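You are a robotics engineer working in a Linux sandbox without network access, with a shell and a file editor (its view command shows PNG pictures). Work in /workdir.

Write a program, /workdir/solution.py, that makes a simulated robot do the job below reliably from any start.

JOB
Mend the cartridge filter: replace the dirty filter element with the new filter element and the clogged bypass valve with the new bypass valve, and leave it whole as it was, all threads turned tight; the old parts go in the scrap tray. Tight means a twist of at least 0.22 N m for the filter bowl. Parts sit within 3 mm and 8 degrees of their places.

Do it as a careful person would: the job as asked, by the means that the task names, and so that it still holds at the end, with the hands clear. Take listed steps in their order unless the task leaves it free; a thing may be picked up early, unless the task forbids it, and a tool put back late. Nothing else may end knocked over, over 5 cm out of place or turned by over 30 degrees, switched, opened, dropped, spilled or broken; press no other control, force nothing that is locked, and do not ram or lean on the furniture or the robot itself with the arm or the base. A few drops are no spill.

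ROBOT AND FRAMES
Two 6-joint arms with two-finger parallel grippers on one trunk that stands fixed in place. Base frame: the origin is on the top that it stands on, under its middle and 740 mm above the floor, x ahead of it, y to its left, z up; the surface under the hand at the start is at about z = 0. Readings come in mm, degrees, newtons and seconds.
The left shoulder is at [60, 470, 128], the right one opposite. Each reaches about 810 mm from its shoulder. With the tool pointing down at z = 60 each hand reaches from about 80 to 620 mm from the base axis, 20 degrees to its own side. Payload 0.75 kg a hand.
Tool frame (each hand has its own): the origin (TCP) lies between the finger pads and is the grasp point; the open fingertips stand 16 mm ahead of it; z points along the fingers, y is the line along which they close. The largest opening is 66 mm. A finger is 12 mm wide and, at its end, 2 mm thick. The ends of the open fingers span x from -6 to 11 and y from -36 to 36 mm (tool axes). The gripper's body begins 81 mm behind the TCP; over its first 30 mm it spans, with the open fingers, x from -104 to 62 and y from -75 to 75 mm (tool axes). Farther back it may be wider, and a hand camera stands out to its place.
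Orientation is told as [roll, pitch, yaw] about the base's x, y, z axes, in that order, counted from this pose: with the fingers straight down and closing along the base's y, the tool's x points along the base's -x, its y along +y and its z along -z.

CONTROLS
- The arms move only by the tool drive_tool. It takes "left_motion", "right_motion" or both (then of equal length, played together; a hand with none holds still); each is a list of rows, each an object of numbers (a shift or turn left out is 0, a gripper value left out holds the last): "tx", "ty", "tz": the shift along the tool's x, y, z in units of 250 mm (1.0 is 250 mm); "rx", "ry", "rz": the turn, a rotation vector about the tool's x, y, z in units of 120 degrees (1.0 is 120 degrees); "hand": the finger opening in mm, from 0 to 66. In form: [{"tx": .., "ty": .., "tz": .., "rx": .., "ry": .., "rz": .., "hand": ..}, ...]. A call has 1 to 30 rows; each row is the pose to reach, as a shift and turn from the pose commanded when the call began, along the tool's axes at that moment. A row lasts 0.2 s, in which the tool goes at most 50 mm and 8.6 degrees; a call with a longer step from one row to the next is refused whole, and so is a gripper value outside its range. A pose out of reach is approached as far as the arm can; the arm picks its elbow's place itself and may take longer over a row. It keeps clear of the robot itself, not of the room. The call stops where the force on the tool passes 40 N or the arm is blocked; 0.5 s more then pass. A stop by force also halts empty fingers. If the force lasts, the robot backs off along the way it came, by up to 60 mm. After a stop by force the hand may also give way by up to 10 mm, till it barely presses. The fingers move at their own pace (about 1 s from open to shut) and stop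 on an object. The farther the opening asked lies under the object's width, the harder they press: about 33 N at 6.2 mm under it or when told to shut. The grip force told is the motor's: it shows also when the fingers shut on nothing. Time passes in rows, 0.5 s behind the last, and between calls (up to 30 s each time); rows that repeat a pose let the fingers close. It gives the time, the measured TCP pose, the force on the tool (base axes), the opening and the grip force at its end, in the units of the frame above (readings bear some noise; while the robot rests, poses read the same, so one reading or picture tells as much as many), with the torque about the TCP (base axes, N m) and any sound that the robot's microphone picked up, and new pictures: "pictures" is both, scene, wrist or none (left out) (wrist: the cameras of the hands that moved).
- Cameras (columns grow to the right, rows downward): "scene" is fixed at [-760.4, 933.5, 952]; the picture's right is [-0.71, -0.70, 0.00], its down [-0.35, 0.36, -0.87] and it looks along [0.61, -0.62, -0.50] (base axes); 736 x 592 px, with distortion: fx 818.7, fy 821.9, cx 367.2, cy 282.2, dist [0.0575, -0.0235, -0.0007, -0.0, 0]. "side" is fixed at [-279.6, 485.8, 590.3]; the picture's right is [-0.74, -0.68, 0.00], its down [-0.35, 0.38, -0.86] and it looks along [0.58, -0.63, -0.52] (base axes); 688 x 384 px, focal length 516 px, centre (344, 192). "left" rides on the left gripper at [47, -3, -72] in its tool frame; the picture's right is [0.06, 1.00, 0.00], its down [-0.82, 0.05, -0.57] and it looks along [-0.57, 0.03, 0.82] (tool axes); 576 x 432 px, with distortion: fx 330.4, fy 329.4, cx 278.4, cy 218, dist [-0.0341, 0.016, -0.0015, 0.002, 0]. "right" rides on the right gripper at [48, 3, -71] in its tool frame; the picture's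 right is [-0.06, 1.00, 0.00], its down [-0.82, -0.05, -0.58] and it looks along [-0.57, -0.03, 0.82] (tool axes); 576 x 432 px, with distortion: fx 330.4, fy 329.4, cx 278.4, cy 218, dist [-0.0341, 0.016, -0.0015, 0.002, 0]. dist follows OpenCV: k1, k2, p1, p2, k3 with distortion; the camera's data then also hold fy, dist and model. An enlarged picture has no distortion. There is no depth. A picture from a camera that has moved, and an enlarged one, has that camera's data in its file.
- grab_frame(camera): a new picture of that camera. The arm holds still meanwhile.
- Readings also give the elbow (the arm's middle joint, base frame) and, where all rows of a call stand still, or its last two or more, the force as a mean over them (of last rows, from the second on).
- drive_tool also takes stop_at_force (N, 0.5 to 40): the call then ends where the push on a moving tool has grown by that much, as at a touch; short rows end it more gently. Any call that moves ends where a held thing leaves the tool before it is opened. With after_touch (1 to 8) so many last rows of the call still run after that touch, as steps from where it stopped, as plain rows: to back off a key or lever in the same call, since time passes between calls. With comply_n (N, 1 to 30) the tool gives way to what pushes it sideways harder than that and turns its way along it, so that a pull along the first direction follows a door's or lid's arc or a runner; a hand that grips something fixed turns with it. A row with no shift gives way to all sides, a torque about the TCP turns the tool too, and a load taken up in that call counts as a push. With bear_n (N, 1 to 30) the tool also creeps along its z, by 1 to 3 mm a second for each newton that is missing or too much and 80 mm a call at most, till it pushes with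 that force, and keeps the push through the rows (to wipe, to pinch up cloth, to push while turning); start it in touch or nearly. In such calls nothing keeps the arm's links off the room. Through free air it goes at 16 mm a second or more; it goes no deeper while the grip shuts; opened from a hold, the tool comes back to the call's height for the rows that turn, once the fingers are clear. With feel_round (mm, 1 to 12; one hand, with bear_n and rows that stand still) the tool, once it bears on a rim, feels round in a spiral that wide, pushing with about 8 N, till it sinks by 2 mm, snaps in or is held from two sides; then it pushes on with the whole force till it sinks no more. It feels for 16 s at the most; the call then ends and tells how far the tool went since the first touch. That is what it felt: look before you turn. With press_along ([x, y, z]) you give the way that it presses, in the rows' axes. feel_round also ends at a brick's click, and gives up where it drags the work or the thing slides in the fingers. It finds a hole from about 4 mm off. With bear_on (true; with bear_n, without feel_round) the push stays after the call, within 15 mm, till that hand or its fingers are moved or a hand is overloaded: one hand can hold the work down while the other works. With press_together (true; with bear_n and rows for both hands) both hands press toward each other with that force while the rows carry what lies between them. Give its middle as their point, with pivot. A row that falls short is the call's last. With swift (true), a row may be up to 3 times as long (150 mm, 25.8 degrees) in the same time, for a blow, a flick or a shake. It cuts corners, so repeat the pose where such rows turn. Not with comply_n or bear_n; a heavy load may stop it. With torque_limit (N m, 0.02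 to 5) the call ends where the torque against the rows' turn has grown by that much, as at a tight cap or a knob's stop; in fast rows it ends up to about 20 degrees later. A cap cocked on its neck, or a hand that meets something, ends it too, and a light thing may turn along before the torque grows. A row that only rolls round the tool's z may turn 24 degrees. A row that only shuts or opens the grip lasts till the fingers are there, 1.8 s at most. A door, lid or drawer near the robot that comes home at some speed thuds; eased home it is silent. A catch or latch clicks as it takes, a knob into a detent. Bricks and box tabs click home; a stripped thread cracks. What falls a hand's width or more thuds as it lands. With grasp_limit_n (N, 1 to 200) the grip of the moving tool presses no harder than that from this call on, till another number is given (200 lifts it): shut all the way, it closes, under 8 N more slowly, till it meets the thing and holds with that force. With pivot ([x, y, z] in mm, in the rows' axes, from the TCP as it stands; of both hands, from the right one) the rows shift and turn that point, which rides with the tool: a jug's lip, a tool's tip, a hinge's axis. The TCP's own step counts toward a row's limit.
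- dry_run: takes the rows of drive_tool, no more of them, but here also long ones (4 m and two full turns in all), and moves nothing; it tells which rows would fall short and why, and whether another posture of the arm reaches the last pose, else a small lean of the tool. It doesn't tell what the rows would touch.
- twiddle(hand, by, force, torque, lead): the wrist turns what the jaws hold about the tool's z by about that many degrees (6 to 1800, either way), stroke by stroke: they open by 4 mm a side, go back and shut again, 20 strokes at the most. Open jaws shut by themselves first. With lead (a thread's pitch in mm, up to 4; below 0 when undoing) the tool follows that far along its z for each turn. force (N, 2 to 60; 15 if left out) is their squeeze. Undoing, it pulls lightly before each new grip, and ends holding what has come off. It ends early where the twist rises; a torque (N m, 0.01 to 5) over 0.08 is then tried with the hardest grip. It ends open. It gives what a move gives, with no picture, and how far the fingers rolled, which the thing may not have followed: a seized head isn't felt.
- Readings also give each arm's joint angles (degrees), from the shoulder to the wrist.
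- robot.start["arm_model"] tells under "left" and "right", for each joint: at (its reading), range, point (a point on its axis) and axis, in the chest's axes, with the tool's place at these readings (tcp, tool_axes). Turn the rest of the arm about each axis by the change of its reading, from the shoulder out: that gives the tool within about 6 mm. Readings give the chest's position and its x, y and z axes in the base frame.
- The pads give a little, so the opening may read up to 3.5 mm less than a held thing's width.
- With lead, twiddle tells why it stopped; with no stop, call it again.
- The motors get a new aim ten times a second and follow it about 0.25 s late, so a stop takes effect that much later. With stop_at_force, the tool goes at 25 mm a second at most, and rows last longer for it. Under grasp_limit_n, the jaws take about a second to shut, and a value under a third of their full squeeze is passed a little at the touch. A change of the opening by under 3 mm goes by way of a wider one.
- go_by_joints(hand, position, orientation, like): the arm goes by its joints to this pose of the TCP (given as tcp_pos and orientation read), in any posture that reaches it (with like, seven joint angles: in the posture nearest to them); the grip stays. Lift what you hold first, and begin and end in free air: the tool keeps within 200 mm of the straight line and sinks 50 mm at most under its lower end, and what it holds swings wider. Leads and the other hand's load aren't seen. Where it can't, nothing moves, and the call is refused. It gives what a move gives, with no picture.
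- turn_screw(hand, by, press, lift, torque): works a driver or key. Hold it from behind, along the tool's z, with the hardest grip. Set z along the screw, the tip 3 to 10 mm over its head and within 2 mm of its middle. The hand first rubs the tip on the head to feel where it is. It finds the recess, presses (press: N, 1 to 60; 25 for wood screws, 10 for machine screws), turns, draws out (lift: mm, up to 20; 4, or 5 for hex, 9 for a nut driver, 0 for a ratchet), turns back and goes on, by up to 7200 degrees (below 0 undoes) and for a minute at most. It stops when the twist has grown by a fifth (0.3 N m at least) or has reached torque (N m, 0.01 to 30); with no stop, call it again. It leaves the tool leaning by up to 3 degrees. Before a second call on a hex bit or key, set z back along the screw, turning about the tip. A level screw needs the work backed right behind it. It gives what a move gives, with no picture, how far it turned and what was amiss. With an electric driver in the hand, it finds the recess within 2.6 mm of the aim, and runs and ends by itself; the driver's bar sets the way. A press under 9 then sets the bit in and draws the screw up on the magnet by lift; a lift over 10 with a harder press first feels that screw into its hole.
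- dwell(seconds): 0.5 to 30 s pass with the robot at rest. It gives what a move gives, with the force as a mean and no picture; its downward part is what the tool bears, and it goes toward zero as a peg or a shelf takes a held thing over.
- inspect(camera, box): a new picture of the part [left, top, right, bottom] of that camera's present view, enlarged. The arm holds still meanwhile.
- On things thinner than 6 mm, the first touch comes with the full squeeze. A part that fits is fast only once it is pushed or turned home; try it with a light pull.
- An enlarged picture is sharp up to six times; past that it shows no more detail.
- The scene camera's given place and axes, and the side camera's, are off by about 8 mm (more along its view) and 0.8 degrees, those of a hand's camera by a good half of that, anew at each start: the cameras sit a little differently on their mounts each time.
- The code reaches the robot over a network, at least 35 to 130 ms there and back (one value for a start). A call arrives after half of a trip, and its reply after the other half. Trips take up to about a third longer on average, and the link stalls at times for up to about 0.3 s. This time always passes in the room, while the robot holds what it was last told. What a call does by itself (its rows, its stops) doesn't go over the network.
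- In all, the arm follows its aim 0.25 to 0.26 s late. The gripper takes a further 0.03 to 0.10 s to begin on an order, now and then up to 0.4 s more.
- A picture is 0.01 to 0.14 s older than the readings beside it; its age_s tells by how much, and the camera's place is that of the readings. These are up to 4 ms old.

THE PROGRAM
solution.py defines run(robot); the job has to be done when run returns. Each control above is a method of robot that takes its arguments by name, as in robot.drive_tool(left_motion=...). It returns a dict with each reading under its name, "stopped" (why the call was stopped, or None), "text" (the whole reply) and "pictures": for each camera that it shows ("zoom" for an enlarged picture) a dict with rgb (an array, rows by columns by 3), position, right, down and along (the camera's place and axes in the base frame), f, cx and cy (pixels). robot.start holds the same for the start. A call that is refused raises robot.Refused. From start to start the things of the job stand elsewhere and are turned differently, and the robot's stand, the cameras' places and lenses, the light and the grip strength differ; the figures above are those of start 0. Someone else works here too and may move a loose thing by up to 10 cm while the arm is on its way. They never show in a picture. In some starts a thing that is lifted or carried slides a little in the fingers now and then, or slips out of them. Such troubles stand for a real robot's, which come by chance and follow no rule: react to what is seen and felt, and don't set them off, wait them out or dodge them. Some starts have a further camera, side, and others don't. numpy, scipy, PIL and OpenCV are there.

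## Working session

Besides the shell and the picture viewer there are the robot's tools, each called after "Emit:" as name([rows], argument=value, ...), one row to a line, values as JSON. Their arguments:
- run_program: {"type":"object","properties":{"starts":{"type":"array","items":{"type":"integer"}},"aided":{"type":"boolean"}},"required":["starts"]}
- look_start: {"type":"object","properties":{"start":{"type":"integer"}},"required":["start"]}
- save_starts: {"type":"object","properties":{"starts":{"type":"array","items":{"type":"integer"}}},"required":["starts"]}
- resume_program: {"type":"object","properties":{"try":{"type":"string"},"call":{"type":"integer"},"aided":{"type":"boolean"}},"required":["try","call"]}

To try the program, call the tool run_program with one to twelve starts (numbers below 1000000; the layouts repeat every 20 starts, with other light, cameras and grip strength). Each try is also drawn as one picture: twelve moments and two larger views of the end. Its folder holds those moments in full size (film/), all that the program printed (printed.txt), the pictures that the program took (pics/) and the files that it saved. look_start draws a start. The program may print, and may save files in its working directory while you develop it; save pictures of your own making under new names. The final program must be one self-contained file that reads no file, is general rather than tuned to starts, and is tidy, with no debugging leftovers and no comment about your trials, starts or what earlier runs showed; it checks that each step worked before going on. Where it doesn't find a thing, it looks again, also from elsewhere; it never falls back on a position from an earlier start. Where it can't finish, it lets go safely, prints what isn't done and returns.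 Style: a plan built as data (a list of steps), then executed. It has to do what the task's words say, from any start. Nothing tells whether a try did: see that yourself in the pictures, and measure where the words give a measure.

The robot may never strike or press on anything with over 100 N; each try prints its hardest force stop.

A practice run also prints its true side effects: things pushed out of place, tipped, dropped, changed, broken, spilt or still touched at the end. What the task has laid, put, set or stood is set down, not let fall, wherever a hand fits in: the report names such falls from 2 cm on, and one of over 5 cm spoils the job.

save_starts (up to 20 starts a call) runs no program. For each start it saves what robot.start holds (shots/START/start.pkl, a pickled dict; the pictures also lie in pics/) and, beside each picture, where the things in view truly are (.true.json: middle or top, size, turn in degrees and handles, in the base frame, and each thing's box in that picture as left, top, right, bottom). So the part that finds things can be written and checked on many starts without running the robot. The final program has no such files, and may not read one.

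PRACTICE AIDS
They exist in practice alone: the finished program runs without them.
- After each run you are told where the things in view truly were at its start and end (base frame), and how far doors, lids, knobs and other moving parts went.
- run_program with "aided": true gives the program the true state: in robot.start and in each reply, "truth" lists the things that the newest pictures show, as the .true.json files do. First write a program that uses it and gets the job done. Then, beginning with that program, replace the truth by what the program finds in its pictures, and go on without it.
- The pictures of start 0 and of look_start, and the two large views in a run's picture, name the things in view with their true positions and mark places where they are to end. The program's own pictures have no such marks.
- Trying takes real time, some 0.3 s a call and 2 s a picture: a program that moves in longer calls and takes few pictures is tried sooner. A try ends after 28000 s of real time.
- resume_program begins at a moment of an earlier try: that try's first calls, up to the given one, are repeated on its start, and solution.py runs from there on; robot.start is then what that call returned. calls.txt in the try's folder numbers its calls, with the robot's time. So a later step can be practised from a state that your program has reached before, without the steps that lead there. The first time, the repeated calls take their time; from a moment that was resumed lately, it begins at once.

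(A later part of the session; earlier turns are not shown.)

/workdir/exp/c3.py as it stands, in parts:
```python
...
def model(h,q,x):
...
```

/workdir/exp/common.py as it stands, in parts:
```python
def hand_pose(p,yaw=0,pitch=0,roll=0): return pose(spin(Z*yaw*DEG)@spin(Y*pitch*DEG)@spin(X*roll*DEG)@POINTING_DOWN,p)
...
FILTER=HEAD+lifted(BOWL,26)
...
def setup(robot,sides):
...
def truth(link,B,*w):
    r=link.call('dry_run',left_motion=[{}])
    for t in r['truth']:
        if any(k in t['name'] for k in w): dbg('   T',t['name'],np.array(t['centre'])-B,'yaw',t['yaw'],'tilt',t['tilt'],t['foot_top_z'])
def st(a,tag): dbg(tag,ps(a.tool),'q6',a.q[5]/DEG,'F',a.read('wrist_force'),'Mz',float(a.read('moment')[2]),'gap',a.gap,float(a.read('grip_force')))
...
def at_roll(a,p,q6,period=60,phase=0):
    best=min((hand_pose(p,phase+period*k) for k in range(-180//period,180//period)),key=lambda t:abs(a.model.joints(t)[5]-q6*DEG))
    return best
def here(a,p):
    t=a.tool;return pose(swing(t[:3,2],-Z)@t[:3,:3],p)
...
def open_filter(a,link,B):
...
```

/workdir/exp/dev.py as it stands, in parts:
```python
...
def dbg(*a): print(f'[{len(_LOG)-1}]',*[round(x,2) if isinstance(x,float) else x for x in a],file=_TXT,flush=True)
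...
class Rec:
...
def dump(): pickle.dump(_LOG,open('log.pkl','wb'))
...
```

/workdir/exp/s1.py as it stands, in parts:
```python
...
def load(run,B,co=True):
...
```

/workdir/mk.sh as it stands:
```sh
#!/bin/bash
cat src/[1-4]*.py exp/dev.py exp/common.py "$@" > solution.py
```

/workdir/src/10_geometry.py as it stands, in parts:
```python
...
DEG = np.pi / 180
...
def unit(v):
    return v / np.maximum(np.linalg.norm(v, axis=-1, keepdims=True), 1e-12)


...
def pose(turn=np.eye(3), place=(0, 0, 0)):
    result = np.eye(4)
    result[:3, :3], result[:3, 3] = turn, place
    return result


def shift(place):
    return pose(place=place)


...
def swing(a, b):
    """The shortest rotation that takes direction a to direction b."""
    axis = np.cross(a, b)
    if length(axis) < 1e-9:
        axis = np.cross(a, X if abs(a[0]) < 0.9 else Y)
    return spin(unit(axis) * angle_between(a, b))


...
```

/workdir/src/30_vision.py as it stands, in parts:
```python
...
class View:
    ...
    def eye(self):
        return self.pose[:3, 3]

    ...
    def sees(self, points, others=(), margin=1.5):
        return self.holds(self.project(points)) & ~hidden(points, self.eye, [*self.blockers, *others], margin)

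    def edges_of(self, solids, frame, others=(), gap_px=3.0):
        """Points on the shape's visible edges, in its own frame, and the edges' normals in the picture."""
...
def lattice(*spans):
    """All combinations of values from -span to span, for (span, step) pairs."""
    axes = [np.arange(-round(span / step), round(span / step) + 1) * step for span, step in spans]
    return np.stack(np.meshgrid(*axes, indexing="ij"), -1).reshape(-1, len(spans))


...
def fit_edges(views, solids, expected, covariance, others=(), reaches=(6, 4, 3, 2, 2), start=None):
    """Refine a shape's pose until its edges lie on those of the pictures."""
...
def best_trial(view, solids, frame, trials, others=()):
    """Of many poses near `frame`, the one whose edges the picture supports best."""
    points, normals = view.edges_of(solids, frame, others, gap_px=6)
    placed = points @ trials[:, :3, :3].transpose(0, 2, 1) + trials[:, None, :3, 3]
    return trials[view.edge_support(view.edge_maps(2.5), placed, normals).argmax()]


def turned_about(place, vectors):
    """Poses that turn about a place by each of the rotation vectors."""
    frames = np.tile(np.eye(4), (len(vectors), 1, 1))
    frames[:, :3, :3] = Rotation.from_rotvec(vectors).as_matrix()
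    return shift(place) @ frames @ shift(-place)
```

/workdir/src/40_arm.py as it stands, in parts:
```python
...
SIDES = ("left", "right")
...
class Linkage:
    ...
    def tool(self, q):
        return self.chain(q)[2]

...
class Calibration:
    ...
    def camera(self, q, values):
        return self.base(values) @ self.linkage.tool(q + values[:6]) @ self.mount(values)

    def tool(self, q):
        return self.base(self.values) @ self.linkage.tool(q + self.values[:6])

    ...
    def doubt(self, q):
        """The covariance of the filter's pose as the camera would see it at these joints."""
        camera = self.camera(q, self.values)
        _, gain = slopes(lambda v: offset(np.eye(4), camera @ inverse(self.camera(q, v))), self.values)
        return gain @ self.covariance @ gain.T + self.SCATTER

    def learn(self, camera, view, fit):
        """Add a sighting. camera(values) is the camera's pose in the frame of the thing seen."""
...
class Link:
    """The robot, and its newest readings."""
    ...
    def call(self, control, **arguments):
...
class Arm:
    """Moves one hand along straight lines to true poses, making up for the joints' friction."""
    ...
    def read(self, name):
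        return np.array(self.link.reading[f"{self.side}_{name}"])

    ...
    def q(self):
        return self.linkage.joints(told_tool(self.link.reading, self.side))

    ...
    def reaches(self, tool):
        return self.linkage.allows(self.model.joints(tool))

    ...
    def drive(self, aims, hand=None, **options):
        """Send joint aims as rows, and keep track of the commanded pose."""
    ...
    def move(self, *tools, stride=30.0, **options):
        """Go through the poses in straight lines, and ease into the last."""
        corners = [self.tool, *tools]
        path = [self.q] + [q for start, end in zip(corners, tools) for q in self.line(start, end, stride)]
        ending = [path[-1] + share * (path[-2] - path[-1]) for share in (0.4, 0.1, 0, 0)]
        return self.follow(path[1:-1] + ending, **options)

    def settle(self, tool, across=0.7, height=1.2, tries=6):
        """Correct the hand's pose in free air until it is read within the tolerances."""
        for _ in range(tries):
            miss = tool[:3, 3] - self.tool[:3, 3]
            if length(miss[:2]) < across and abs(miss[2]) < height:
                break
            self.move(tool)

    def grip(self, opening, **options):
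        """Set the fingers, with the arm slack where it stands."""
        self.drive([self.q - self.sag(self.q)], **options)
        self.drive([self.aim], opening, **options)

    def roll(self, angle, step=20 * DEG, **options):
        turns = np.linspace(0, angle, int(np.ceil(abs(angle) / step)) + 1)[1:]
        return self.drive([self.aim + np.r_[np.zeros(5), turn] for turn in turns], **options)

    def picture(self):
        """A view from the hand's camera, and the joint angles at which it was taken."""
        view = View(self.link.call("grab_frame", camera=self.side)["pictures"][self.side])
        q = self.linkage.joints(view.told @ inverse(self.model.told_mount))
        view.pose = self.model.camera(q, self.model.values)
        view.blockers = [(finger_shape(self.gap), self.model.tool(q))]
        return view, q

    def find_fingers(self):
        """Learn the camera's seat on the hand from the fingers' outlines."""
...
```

View /workdir/v/m.png

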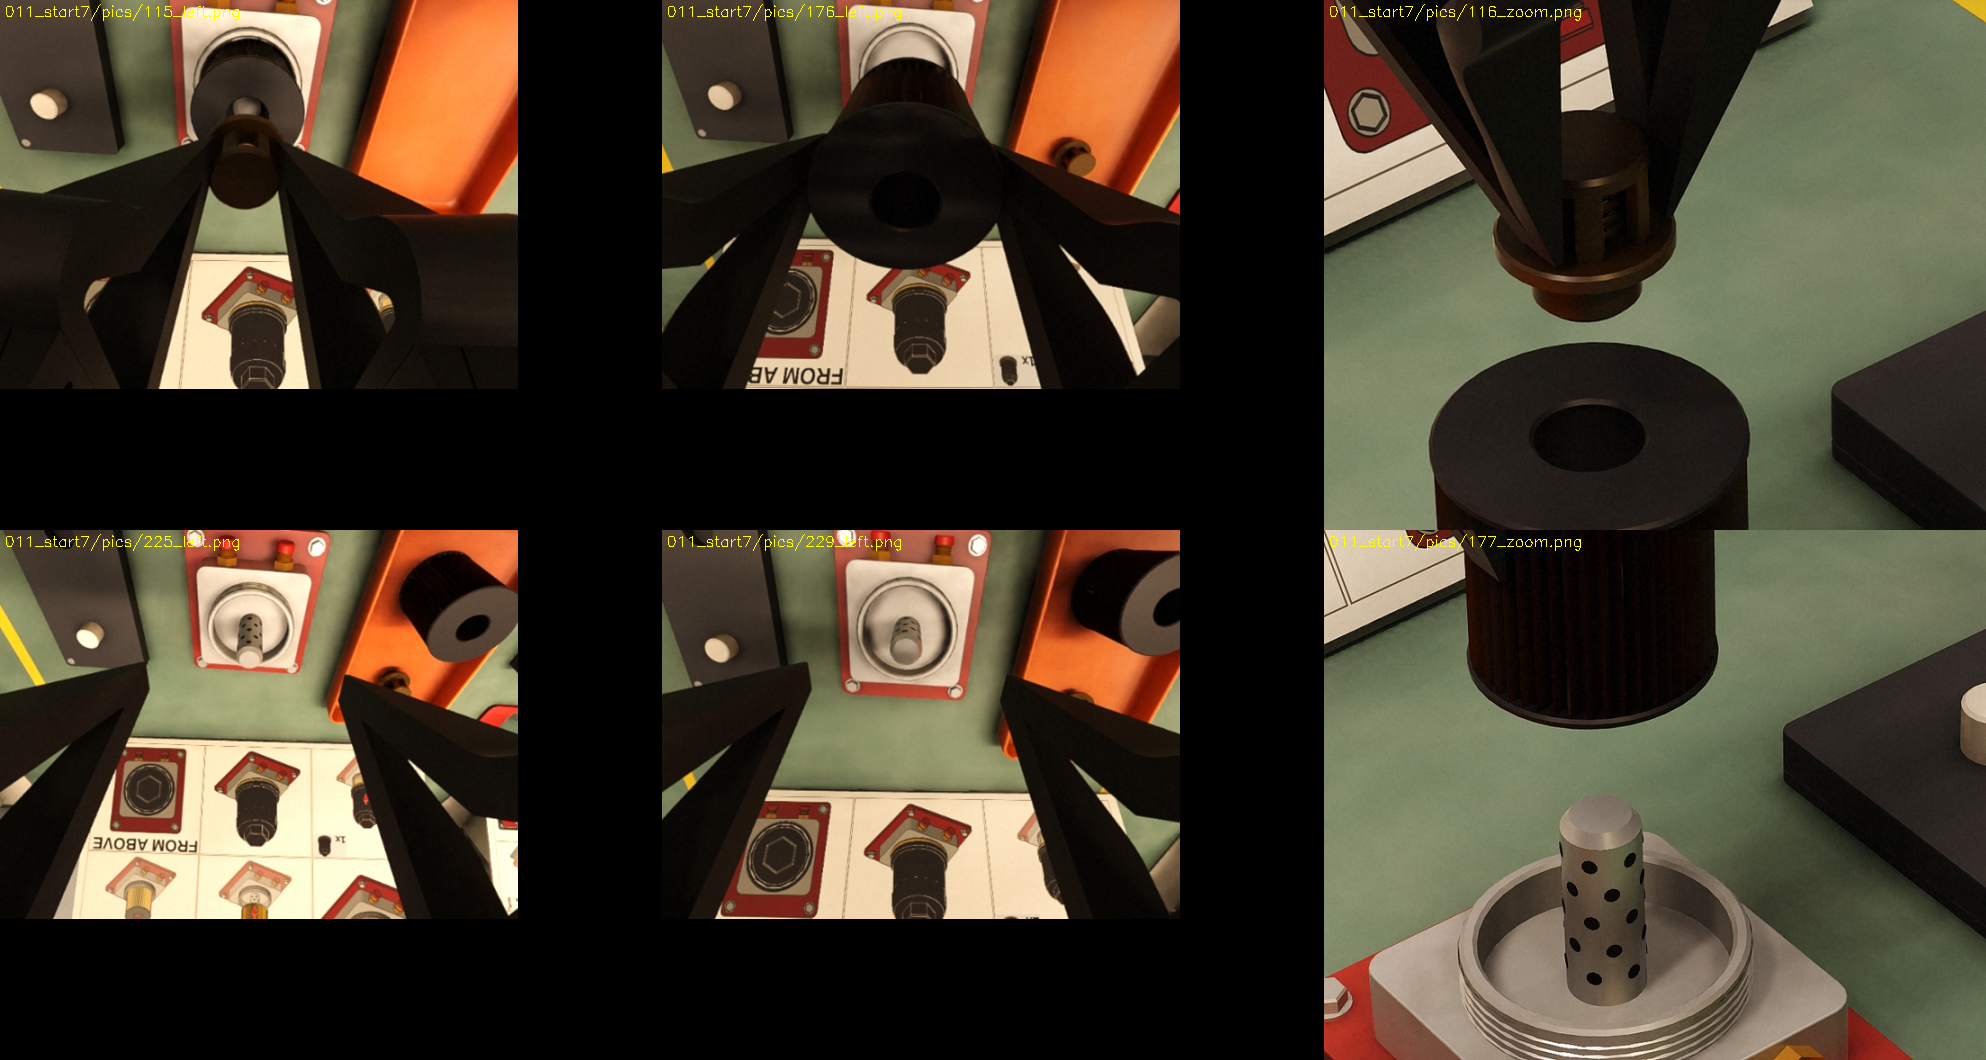

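```bash
cd /workdir
cat > exp/e7.py <<'EOF'
def run(robot):
    robot=Rec(robot);views=[]
    try:
        link,arms,B=setup(robot,['left']);a=arms['left']
        a.move(at_roll(a,[0,0,170],130),hand=56);t=at_roll(a,[0,0,132.5],130);a.move(t,stride=10);a.settle(t);a.grip(0)
        out=[]
        for i in range(12): a.roll(-5*DEG,2.5*DEG);out.append(a.read('moment')[2])
        dbg('undo',*out);a.grip(56);a.move(here(a,[0,0,150]))
        open_filter(a,link,B)
        H=lambda x,y,z:hand_pose([x,y,z],0)
        def go(x,y,z,**o): a.move(H(x,y,z),**o);a.settle(H(x,y,z))
        go(0,0,140,hand=50);go(0,0,109.5,stride=8);a.grip(0)
        for dx,dy in((2.5,0),(0,-3.5),(-4,2)):
            a.move(H(0,0,126),stride=4);go(dx,dy,124);t0=link.reading['time']
            a.drive([a.aim]*3,bear_n=6,feel_round=6);st(a,f'feel {dx} {dy} {link.reading["time"]-t0:.0f}s');a.picture();truth(link,B,'clog','dirty')
        a.grip(50);go(0,0,160)
        go(-130,108,160);go(-130,108,106.5,stride=8);a.grip(0);st(a,'bowl');a.move(H(-130,108,228));views.append(a.picture()[0])
        t=at_roll(a,[0,0,228],-130);a.move(t);a.settle(t);views.append(a.picture()[0]);truth(link,B,'bowl')
        for z in(200,150): a.move(here(a,[0,0,z]),stride=6);a.settle(here(a,[0,0,z]));st(a,f'dn{z}')
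        a.move(here(a,[0,0,136]),stride=2,touching=True);st(a,'on');truth(link,B,'bowl')
        for i in range(4):
            a.grip(0)
            a.roll(240*DEG,torque_limit=0.15);st(a,'rolled');truth(link,B,'bowl')
            a.grip(56);a.move(here(a,[0,0,143-1.67*i]));a.roll(-240*DEG);t=at_roll(a,[0,0,138.3-1.67*i],-130);a.move(t);a.settle(t)
        a.grip(0)
        a.roll(200*DEG,8*DEG,torque_limit=0.12);st(a,'rolled');truth(link,B,'bowl')
        for i in range(22):
            a.roll(3*DEG,1.5*DEG);r=link.call('dry_run',left_motion=[{}]);dbg(a.q[5]/DEG,a.read('moment')[2],a.gap,[t['yaw'] for t in r['truth'] if 'bowl' in t['name']])
        a.grip(56);a.move(here(a,[0,0,180]))
    except Exception: dbg(traceback.format_exc())
    finally:
        dump();pickle.dump([v.__dict__|{'blockers':[(g[1]) for g in v.blockers]} for v in views if v],open('views.pkl','wb'))
EOF
./mk.sh exp/e7.py
```

```text
(no output)
```

Emit:
run_program(starts=[7], aided=true)

```text
start 7: the program ran to its end; ended at 359 s after 262 calls; force stops 0; side effects: none; picture: runs/012_start7/film.png
truly, at the start (base frame, mm): new filter element middle [253.0, -192.0, 31.0], turned -157.0 degrees; new bypass valve middle [209.0, 13.0, 15.0], turned -53.0 degrees; filter bowl middle [315.0, 38.0, 78.0], turned -90.0 degrees; scrap tray top [325.0, 183.0, 4.0], turned -90.0 degrees; tall wing nut middle [254.0, 316.0, 62.0], turned -90.0 degrees; pushrod middle [326.0, 311.0, 39.0], turned -90.0 degrees; scrap tray middle [325.0, 183.0, 15.0], turned -90.0 degrees; pushrod middle [326.0, 351.0, 39.0], turned -90.0 degrees; oil filler cap middle [254.0, 371.0, 30.0], turned -90.0 degrees; pushrod middle [326.0, 391.0, 39.0], turned -90.0 degrees; tall wing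 nut middle [254.0, 426.0, 62.0], turned -90.0 degrees; long-shafted drive gear middle [322.0, -271.0, 39.0], turned -90.0 degrees; bronze bush middle [258.0, -271.0, 15.0], turned -90.0 degrees; pushrod middle [326.0, 431.0, 39.0], turned -90.0 degrees; cartridge filter leaflet middle [585.0, 63.0, 133.0], turned -87.0 degrees; clear rocker cover middle [450.0, 418.0, 43.0], turned -90.0 degrees
truly, at the end (base frame, mm): new filter element middle [253.0, -192.0, 31.0], turned -157.0 degrees; new bypass valve middle [209.0, 13.0, 15.0], turned -53.0 degrees; filter bowl middle [315.0, 38.0, 78.0], turned 85.0 degrees; scrap tray top [325.0, 183.0, 4.0], turned -90.0 degrees; scrap tray middle [325.0, 183.0, 15.0], turned -90.0 degrees; bronze bush middle [258.0, -343.0, 15.0], turned -90.0 degrees; black idler gear middle [322.0, -343.0, 31.0], turned -90.0 degrees; cartridge filter leaflet middle [585.0, 63.0, 133.0], turned -87.0 degrees; bronze bush middle [258.0, -271.0, 15.0], turned -90.0 degrees; long-shafted drive gear middle [322.0, -271.0, 39.0], turned -90.0 degrees; tall wing nut middle [254.0, 316.0, 62.0], turned -90.0 degrees; pushrod middle [326.0, 311.0, 39.0], turned -90.0 degrees; pump cover middle [440.0, -447.0, 6.0], turned -90.0 degrees; dowel pin middle [260.0, -660.0, 25.0], turned -90.0 degrees; gear housing middle [440.0, -302.0, 9.0], turned -90.0 degrees; knurled relief cap middle [440.0, -557.0, 19.0], turned -90.0 degrees
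```

```bash
cd /workdir && d=$(ls -d runs/* | tail -1); grep -v "sight\|miss" $d/dbg.txt | cut -c1-330
```

```text
[1] True
[3] True
[16] [-0.   0.1 -0.2 -1.4 -0.3  2.3  0.6  3.7  0.5  0.  -0.1 -0.   1.1  1.9 -3.4  0.7  0.3 -0.3]
[34] undo -0.42 -0.4 -0.31 -0.21 -0.16 -0.04 -0.08 -0.05 -0.06 -0.04 -0.06 -0.05
[45] rolled [ -0.1  -0.2 134. ] z[ 0.1 -0.1] q6 -121.16 F [-1.4  2.2  0.3] Mz -0.08 gap 39.1 21.5
[53] rolled [  0.1  -0.  135.5] z[ 0.2 -0.1] q6 -121.25 F [-0.3  0.7 -0.6] Mz -0.08 gap 39.1 20.5
[62] rolled [  0.   -0.3 137.9] z[ 0.2 -0.1] q6 -121.25 F [-1.   0.8  0. ] Mz -0.03 gap 39.1 21.0
[72] rolled [ -0.4  -0.6 140.6] z[ 0.1 -0.3] q6 -121.85 F [ 2.8 -3.9  3.5] Mz 0.0 gap 39.1 21.6
[81] rolled [  0.6  -0.  140.2] z[-0.2 -0.1] q6 -121.63 F [ 2.1 -4.   1.4] Mz 0.03 gap 39.1 20.6
[82]    T filter bowl [ 0.  0. 86.] yaw 87.0 tilt 1 [34.0, 138.0]
[83] pull [ -0.1   0.3 147.2] z[-0.2  0.1] q6 -121.8 F [-0.9  1.1 -3.9] Mz 0.02 gap 39.1 20.7
[85]    T filter bowl [ -1.   1. 170.] yaw 87.0 tilt 1 [118.0, 223.0]
[87] set [-129.   109.5  106.2] z[ 0.1 -0.3] q6 -71.52 F [-1.6  1.3 12.4] Mz 0.05 gap 39.1 20.7
[90]    T filter bowl [-130.  108.   52.] yaw 27.0 tilt 0 [0.0, 104.0]
[106]   >> drive_tool stopped in row 3 (left hand): it sank and bears again, or is held from two sides; the commanded pose is now the measured one ['the left tool went since the first touch: [-4.1, 2.0, -11.0]', 'stopped in row 3 (left hand): it sank and bears again, or is held from two sides; the commanded pose is now the measu
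[106] feel 2.5 0 6s [ -0.8   1.1 109.5] z[ 1.1 -1.9] q6 -61.58 F [-1.   2.1 -0.6] Mz -0.04 gap 20.7 21.1
[108]    T dirty filter element [ 0.  0. 57.] yaw -90.0 tilt 0 [26.0, 88.0]
[108]    T clogged bypass valve [ 0.  0. 92.] yaw -90.0 tilt 1 [77.0, 107.0]
[117]   >> drive_tool stopped in row 3 (left hand): it sank and bears again, or is held from two sides; the commanded pose is now the measured one ['the left tool went since the first touch: [0.9, 1.2, -9.3]', 'stopped in row 3 (left hand): it sank and bears again, or is held from two sides; the commanded pose is now the measure
[117] feel 0 -3.5 9s [  0.1  -1.4 109.7] z[0.  0.2] q6 -62.88 F [-2.1  4.  -0.8] Mz 0.03 gap 20.7 21.0
[119]    T dirty filter element [ 0. -1. 57.] yaw -89.0 tilt 0 [26.0, 88.0]
[119]    T clogged bypass valve [ 0. -1. 92.] yaw -90.0 tilt 2 [77.0, 108.0]
[127]   >> drive_tool stopped in row 3 (left hand): it sank and bears again, or is held from two sides; the commanded pose is now the measured one ['the left tool went since the first touch: [3.5, -1.9, -10.7]', 'stopped in row 3 (left hand): it sank and bears again, or is held from two sides; the commanded pose is now the measu
[127] feel -4 2 7s [  0.4  -1.1 109.4] z[ 0.4 -0.3] q6 -62.08 F [-2.7  2.4  0.4] Mz -0.03 gap 20.7 20.7
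[129]    T dirty filter element [ 0. -1. 57.] yaw -89.0 tilt 1 [26.0, 89.0]
[129]    T clogged bypass valve [ 1. -1. 92.] yaw -91.0 tilt 1 [77.0, 108.0]
[145] bowl [-130.5  107.2  107.1] z[ 0.1 -0.1] q6 -71.53 F [-0.2  0.1  0. ] Mz 0.02 gap 39.1 21.0
[156]    T filter bowl [  1.   1. 171.] yaw 87.0 tilt 0 [119.0, 223.0]
[163] dn200 [  1.   -0.2 201.8] z[ 0.3 -0.1] q6 -121.76 F [-0.8  0.5  0.2] Mz -0.02 gap 39.1 21.5
[166] dn150 [ -0.1  -0.  150.3] z[0.  0.1] q6 -121.88 F [ 4.8 -8.6 -0.3] Mz 0.01 gap 39.1 21.7
[167] on [ -0.5  -1.5 141. ] z[ 0.1 -0.6] q6 -121.62 F [ 1.6 -4.  10.2] Mz 0.1 gap 38.9 20.6
[168]    T filter bowl [ 0.  0. 85.] yaw 86.0 tilt 0 [34.0, 137.0]
[171] rolled [  2.    0.3 139.7] z[ 0.1 -0.6] q6 118.1 F [ 0.6 -2.5 -3.8] Mz 0.06 gap 38.6 19.3
[172]    T filter bowl [ 0.  0. 84.] yaw -155.0 tilt 0 [32.0, 136.0]
[182] rolled [ -0.3  -0.  136.9] z[-0.1  0. ] q6 117.56 F [ 2.  -4.7  0. ] Mz 0.07 gap 39.1 21.2
[183]    T filter bowl [ 0.  0. 82.] yaw -34.0 tilt 0 [30.0, 134.0]
[191] rolled [ -0.4  -0.2 134.9] z[-0.1  0.1] q6 117.21 F [-0.9  0.3  0.7] Mz 0.08 gap 39.1 21.3
[192]    T filter bowl [ 0.  0. 80.] yaw 87.0 tilt 0 [29.0, 132.0]
[201] rolled [  0.4  -0.2 134.6] z[0.1 0.1] q6 117.4 F [-1.2  0.9 -1.8] Mz 0.03 gap 39.1 21.3
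[202]    T filter bowl [ 0.  0. 79.] yaw -153.0 tilt 0 [27.0, 131.0]
[214]   >> drive_tool stopped in row 15 (left hand): the torque grew by the amount asked; the commanded pose is now the measured one ['stopped in row 15 (left hand): the torque grew by the amount asked; the commanded pose is now the measured one']
[214] rolled [  0.1  -0.4 131.8] z[-0.  -0.1] q6 -15.63 F [ 0.9 -0.9  3.1] Mz -0.26 gap 39.1 20.8
[215]    T filter bowl [ 0.  0. 78.] yaw 101.0 tilt 0 [26.0, 130.0]
[217] -15.62 0.12 39.1 [101.0]
[219] -13.13 0.31 39.1 [98.0]
[221] -10.73 0.37 39.1 [96.0]
[223] -7.82 0.4 39.1 [93.0]
[225] -5.34 0.41 39.1 [90.0]
[227] -2.2 0.45 39.1 [87.0]
[229] 0.3 0.51 39.1 [85.0]
[231] 2.73 0.57 39.1 [85.0]
[233] 6.17 0.5 39.1 [85.0]
[235] 9.45 0.44 39.1 [85.0]
[237] 14.98 0.09 38.2 [85.0]
[239] 17.15 0.23 37.5 [85.0]
[241] 20.24 0.22 37.0 [85.0]
[243] 23.21 0.23 36.1 [85.0]
[245] 26.24 0.23 35.4 [85.0]
[247] 29.61 0.19 34.5 [85.0]
[249] 31.8 0.28 34.3 [85.0]
[251] 33.4 0.52 34.3 [85.0]
[253] 34.87 0.7 34.3 [85.0]
[255] 37.34 0.81 34.7 [85.0]
[257] 40.55 0.76 35.4 [85.0]
[259] 43.1 0.84 35.9 [85.0]
```

```bash
cd /workdir
python3 - <<'EOF'
import json,glob,cv2,numpy as np
f=sorted(glob.glob('shots/4/pics/*left*true.json'))[0]
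print(str(json.load(open(f)))[:500])
tiles={'new bypass valve':[],'new filter element':[]}
for d in sorted(glob.glob('shots/*')):
    for f in glob.glob(d+'/pics/*true.json'):
        if 'left' not in f and 'right' not in f: continue
        J=json.load(open(f));J=J if isinstance(J,list) else J.get('things',J)
        im=cv2.copyMakeBorder(cv2.imread(f.replace('.true.json','.png')),60,60,60,60,0)
        for t in J:
            if t['name'] in tiles:
                b=t['box'];u,v=int((b[0]+b[2])/2)+60,int((b[1]+b[3])/2)+60;h=30 if 'valve' in t['name'] else 55
                c=cv2.resize(im[v-h:v+h,u-h:u+h],(130,130),interpolation=cv2.INTER_CUBIC);cv2.putText(c,d[6:],(2,12),0,.45,(255,255,255));tiles[t['name']].append(c)
T=tiles['new bypass valve'][:24]+tiles['new filter element'][:24];T+=[T[0]*0]*(-len(T)%12)
cv2.imwrite('v/m.png',np.vstack([np.hstack(T[i:i+12]) for i in range(0,len(T),12)]))
EOF
```

```text
{'time_s': 0.0, 'things': [{'name': 'new filter element', 'centre': [390.0, -39.0, 26.0], 'size': [54.0, 54.0, 62.0], 'yaw': 110.0, 'tilt': 90, 'foot_top_z': [-7.0, 59.0], 'box': [52, 77, 140, 161]}, {'name': 'new bypass valve', 'centre': [356.0, -138.0, 15.0], 'size': [30.0, 30.0, 30.0], 'yaw': -166.0, 'tilt': 0, 'foot_top_z': [0.0, 30.0], 'box': [-18, 60, 11, 94]}, {'name': 'filter bowl', 'centre': [265.0, 38.0, 78.0], 'size': [76.0, 76.0, 104.0], 'yaw': -90.0, 'tilt': 0, 'foot_top_z': [26.0, Traceback (most recent call last):
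  File "<stdin>", line 12, in <module>
KeyError: 'box'
```

View /workdir/v/m.png

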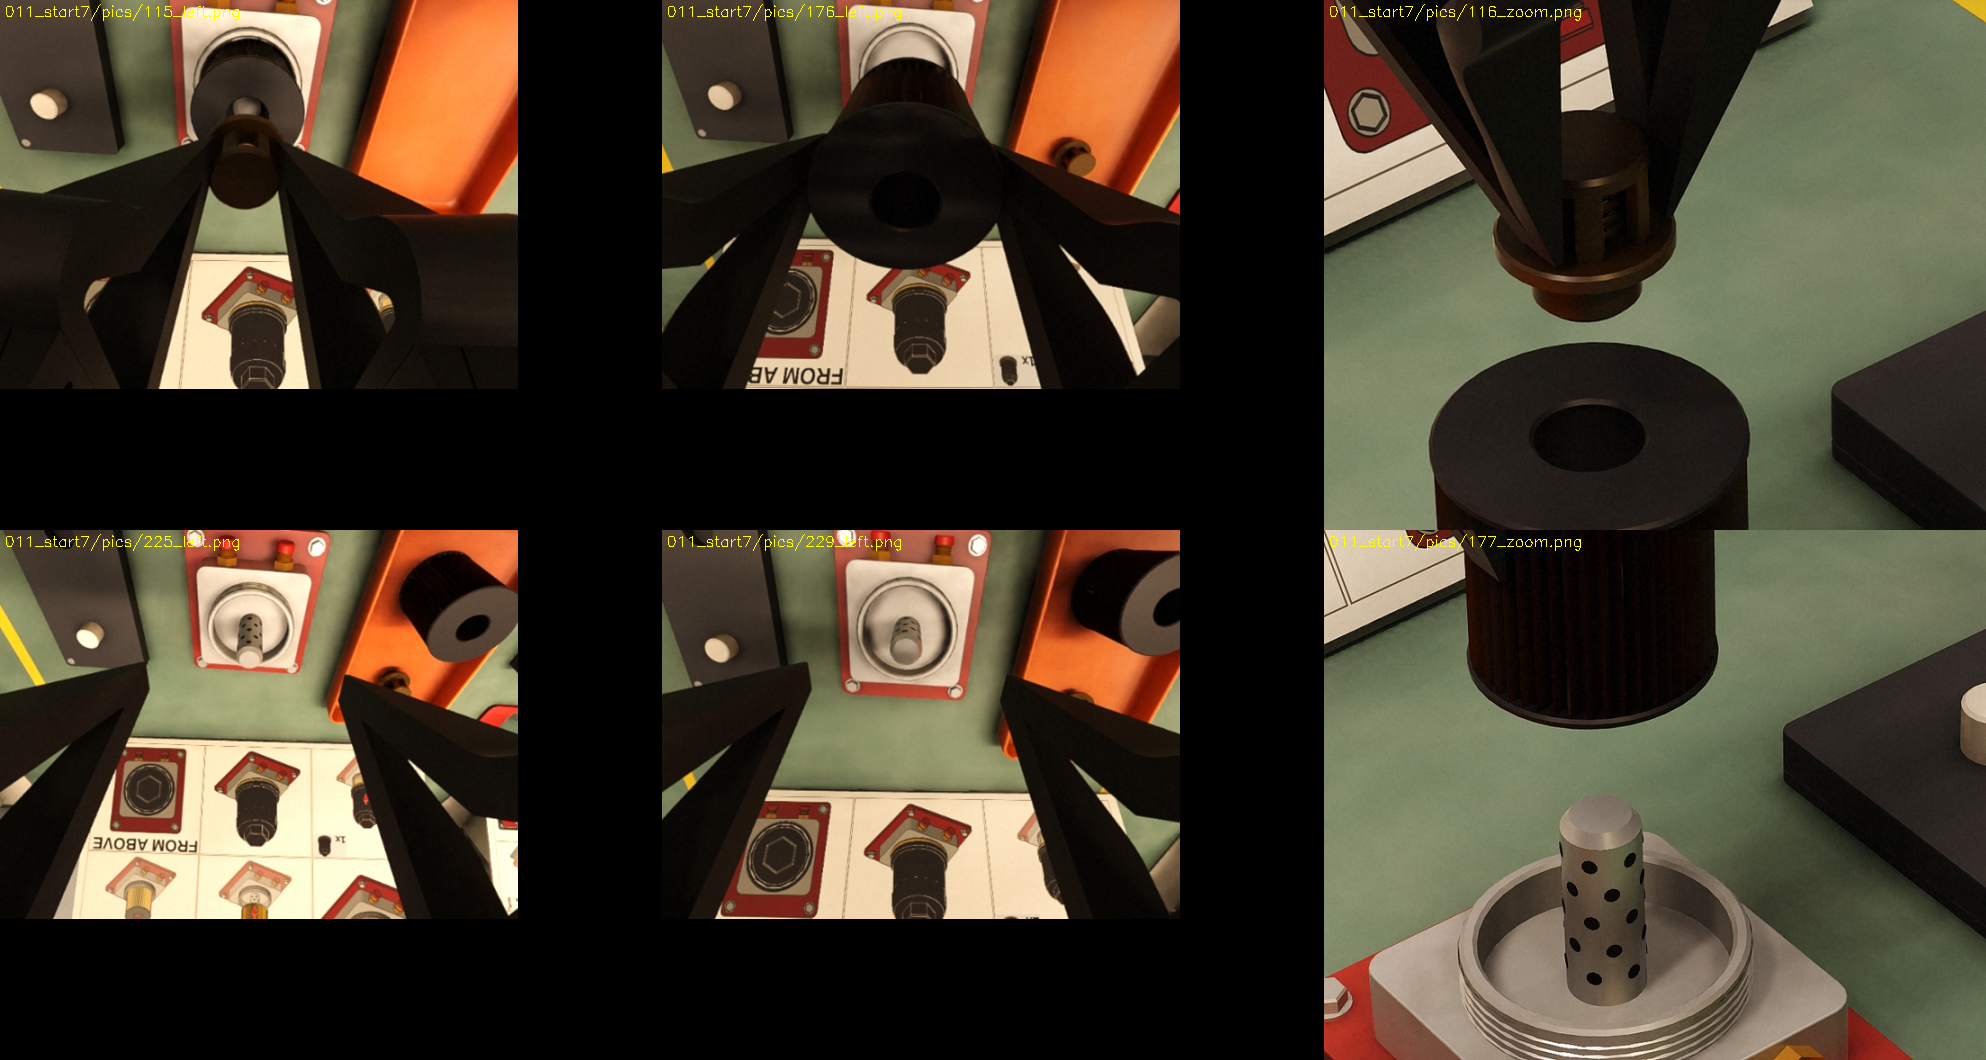

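```bash
cd /workdir && rm -f v/* && cat > exp/e8.py <<'EOF'
def looking(eye,target,yaw,ray=-.33):
    R=hand_pose([0,0,0],yaw)[:3,:3]
    R=swing(R@unit(np.array([ray,0,1])),unit(np.array(target,float)-eye))@R;return pose(R,eye-R@[47,0,-72])
def run(robot):
    robot=Rec(robot);out=[]
    try:
        link=Link(robot);arms={s:Arm(link,s) for s in SIDES}
        T={t['name']:t for t in robot.start['truth']};B=np.array(T['filter bowl']['centre'])*[1,1,0]
        def snap(a,tag):
            v,q=a.picture();T.update({t['name']:t for t in link.reading['truth']});out.append((tag,a,q,v,a.gap))
            if len(v.edges_of(FILTER,np.eye(4))[0])>150 and v.sees(np.array([[0,0,20.]])).all():
                C=a.model.doubt(q);start=np.eye(4);d=np.sqrt(np.trace(C[:3,:3]))
                if d>4: start=best_trial(v,FILTER,start,turned_about(v.eye,lattice((11,.6),(11,.6),(9,1.5))*DEG@v.pose[:3,:3].T))
                f=fit_edges([v],FILTER,np.eye(4),C*4,(),(8,6,4,3,2,2),start);dbg(tag,a.side,d,f.matched,f.count)
                if f.matched>.7: a.model.learn(lambda x:a.model.camera(q,x),v,f)
        for s,a in arms.items():
            a.model.stand=shift(-B);dbg(a.find_fingers())
            a.park=hand_pose(np.array([240,420 if s=='left' else -420,290])-B);a.move(a.park)
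        for s,g in(('left',1),('right',-1)):
            a=arms[s]
            for eye,tg,yaw in(((230,120,370),(290,40,0),-30),((300,150,370),(290,0,0),-100),((200,100,370),(170,20,0),-20),((230,270,370),(200,250,0),-60),((330,270,370),(380,250,0),-90)):
                t=looking(np.array(eye)*[1,g,1]-B,np.array(tg)*[1,g,1]-B,yaw*g,-.45)
                if a.reaches(t): a.move(t);snap(a,'survey')
                else: dbg('unreach',eye)
            for cam,yaw in(((-60,130,340),0),((-130,60,280),0),((-20,150,280),-70),((-90,60,260),-20)):
                t=looking(np.array(cam)*[1,g,1.],Z*20,yaw*g)
                if a.reaches(t): a.move(t);snap(a,'calib')
                else: dbg('unreach',cam)
            for name in('new bypass valve','new filter element'):
                if name not in T: dbg('no',name);continue
                P=np.array(T[name]['centre'])-B
                if (P[1]+B[1]>0)!=(g>0): continue
                n=0
                for d,yaw in(((-90,0,205),0),((-20,100,205),-80),((-20,-100,205),60),((-35,10,215),-20),((-110,110,195),-40)):
                    t=looking(P+np.array(d)*[1,g,1],P,yaw*g)
                    if a.reaches(t): a.move(t);snap(a,name)
            a.move(shift(Z*(260-a.tool[2,3]))@a.tool if a.reaches(shift(Z*(260-a.tool[2,3]))@a.tool) else a.tool,a.park)
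    except Exception: dbg(traceback.format_exc())
    finally:
        pickle.dump(dict(B=B,T=T,views=[v.__dict__|dict(tag=tag,side=a.side,gap=gap,pose=a.model.camera(q,a.model.values),blockers=a.model.tool(q)) for tag,a,q,v,gap in out]),open('views.pkl','wb'))
EOF
./mk.sh exp/e8.py
```

```text
(no output)
```

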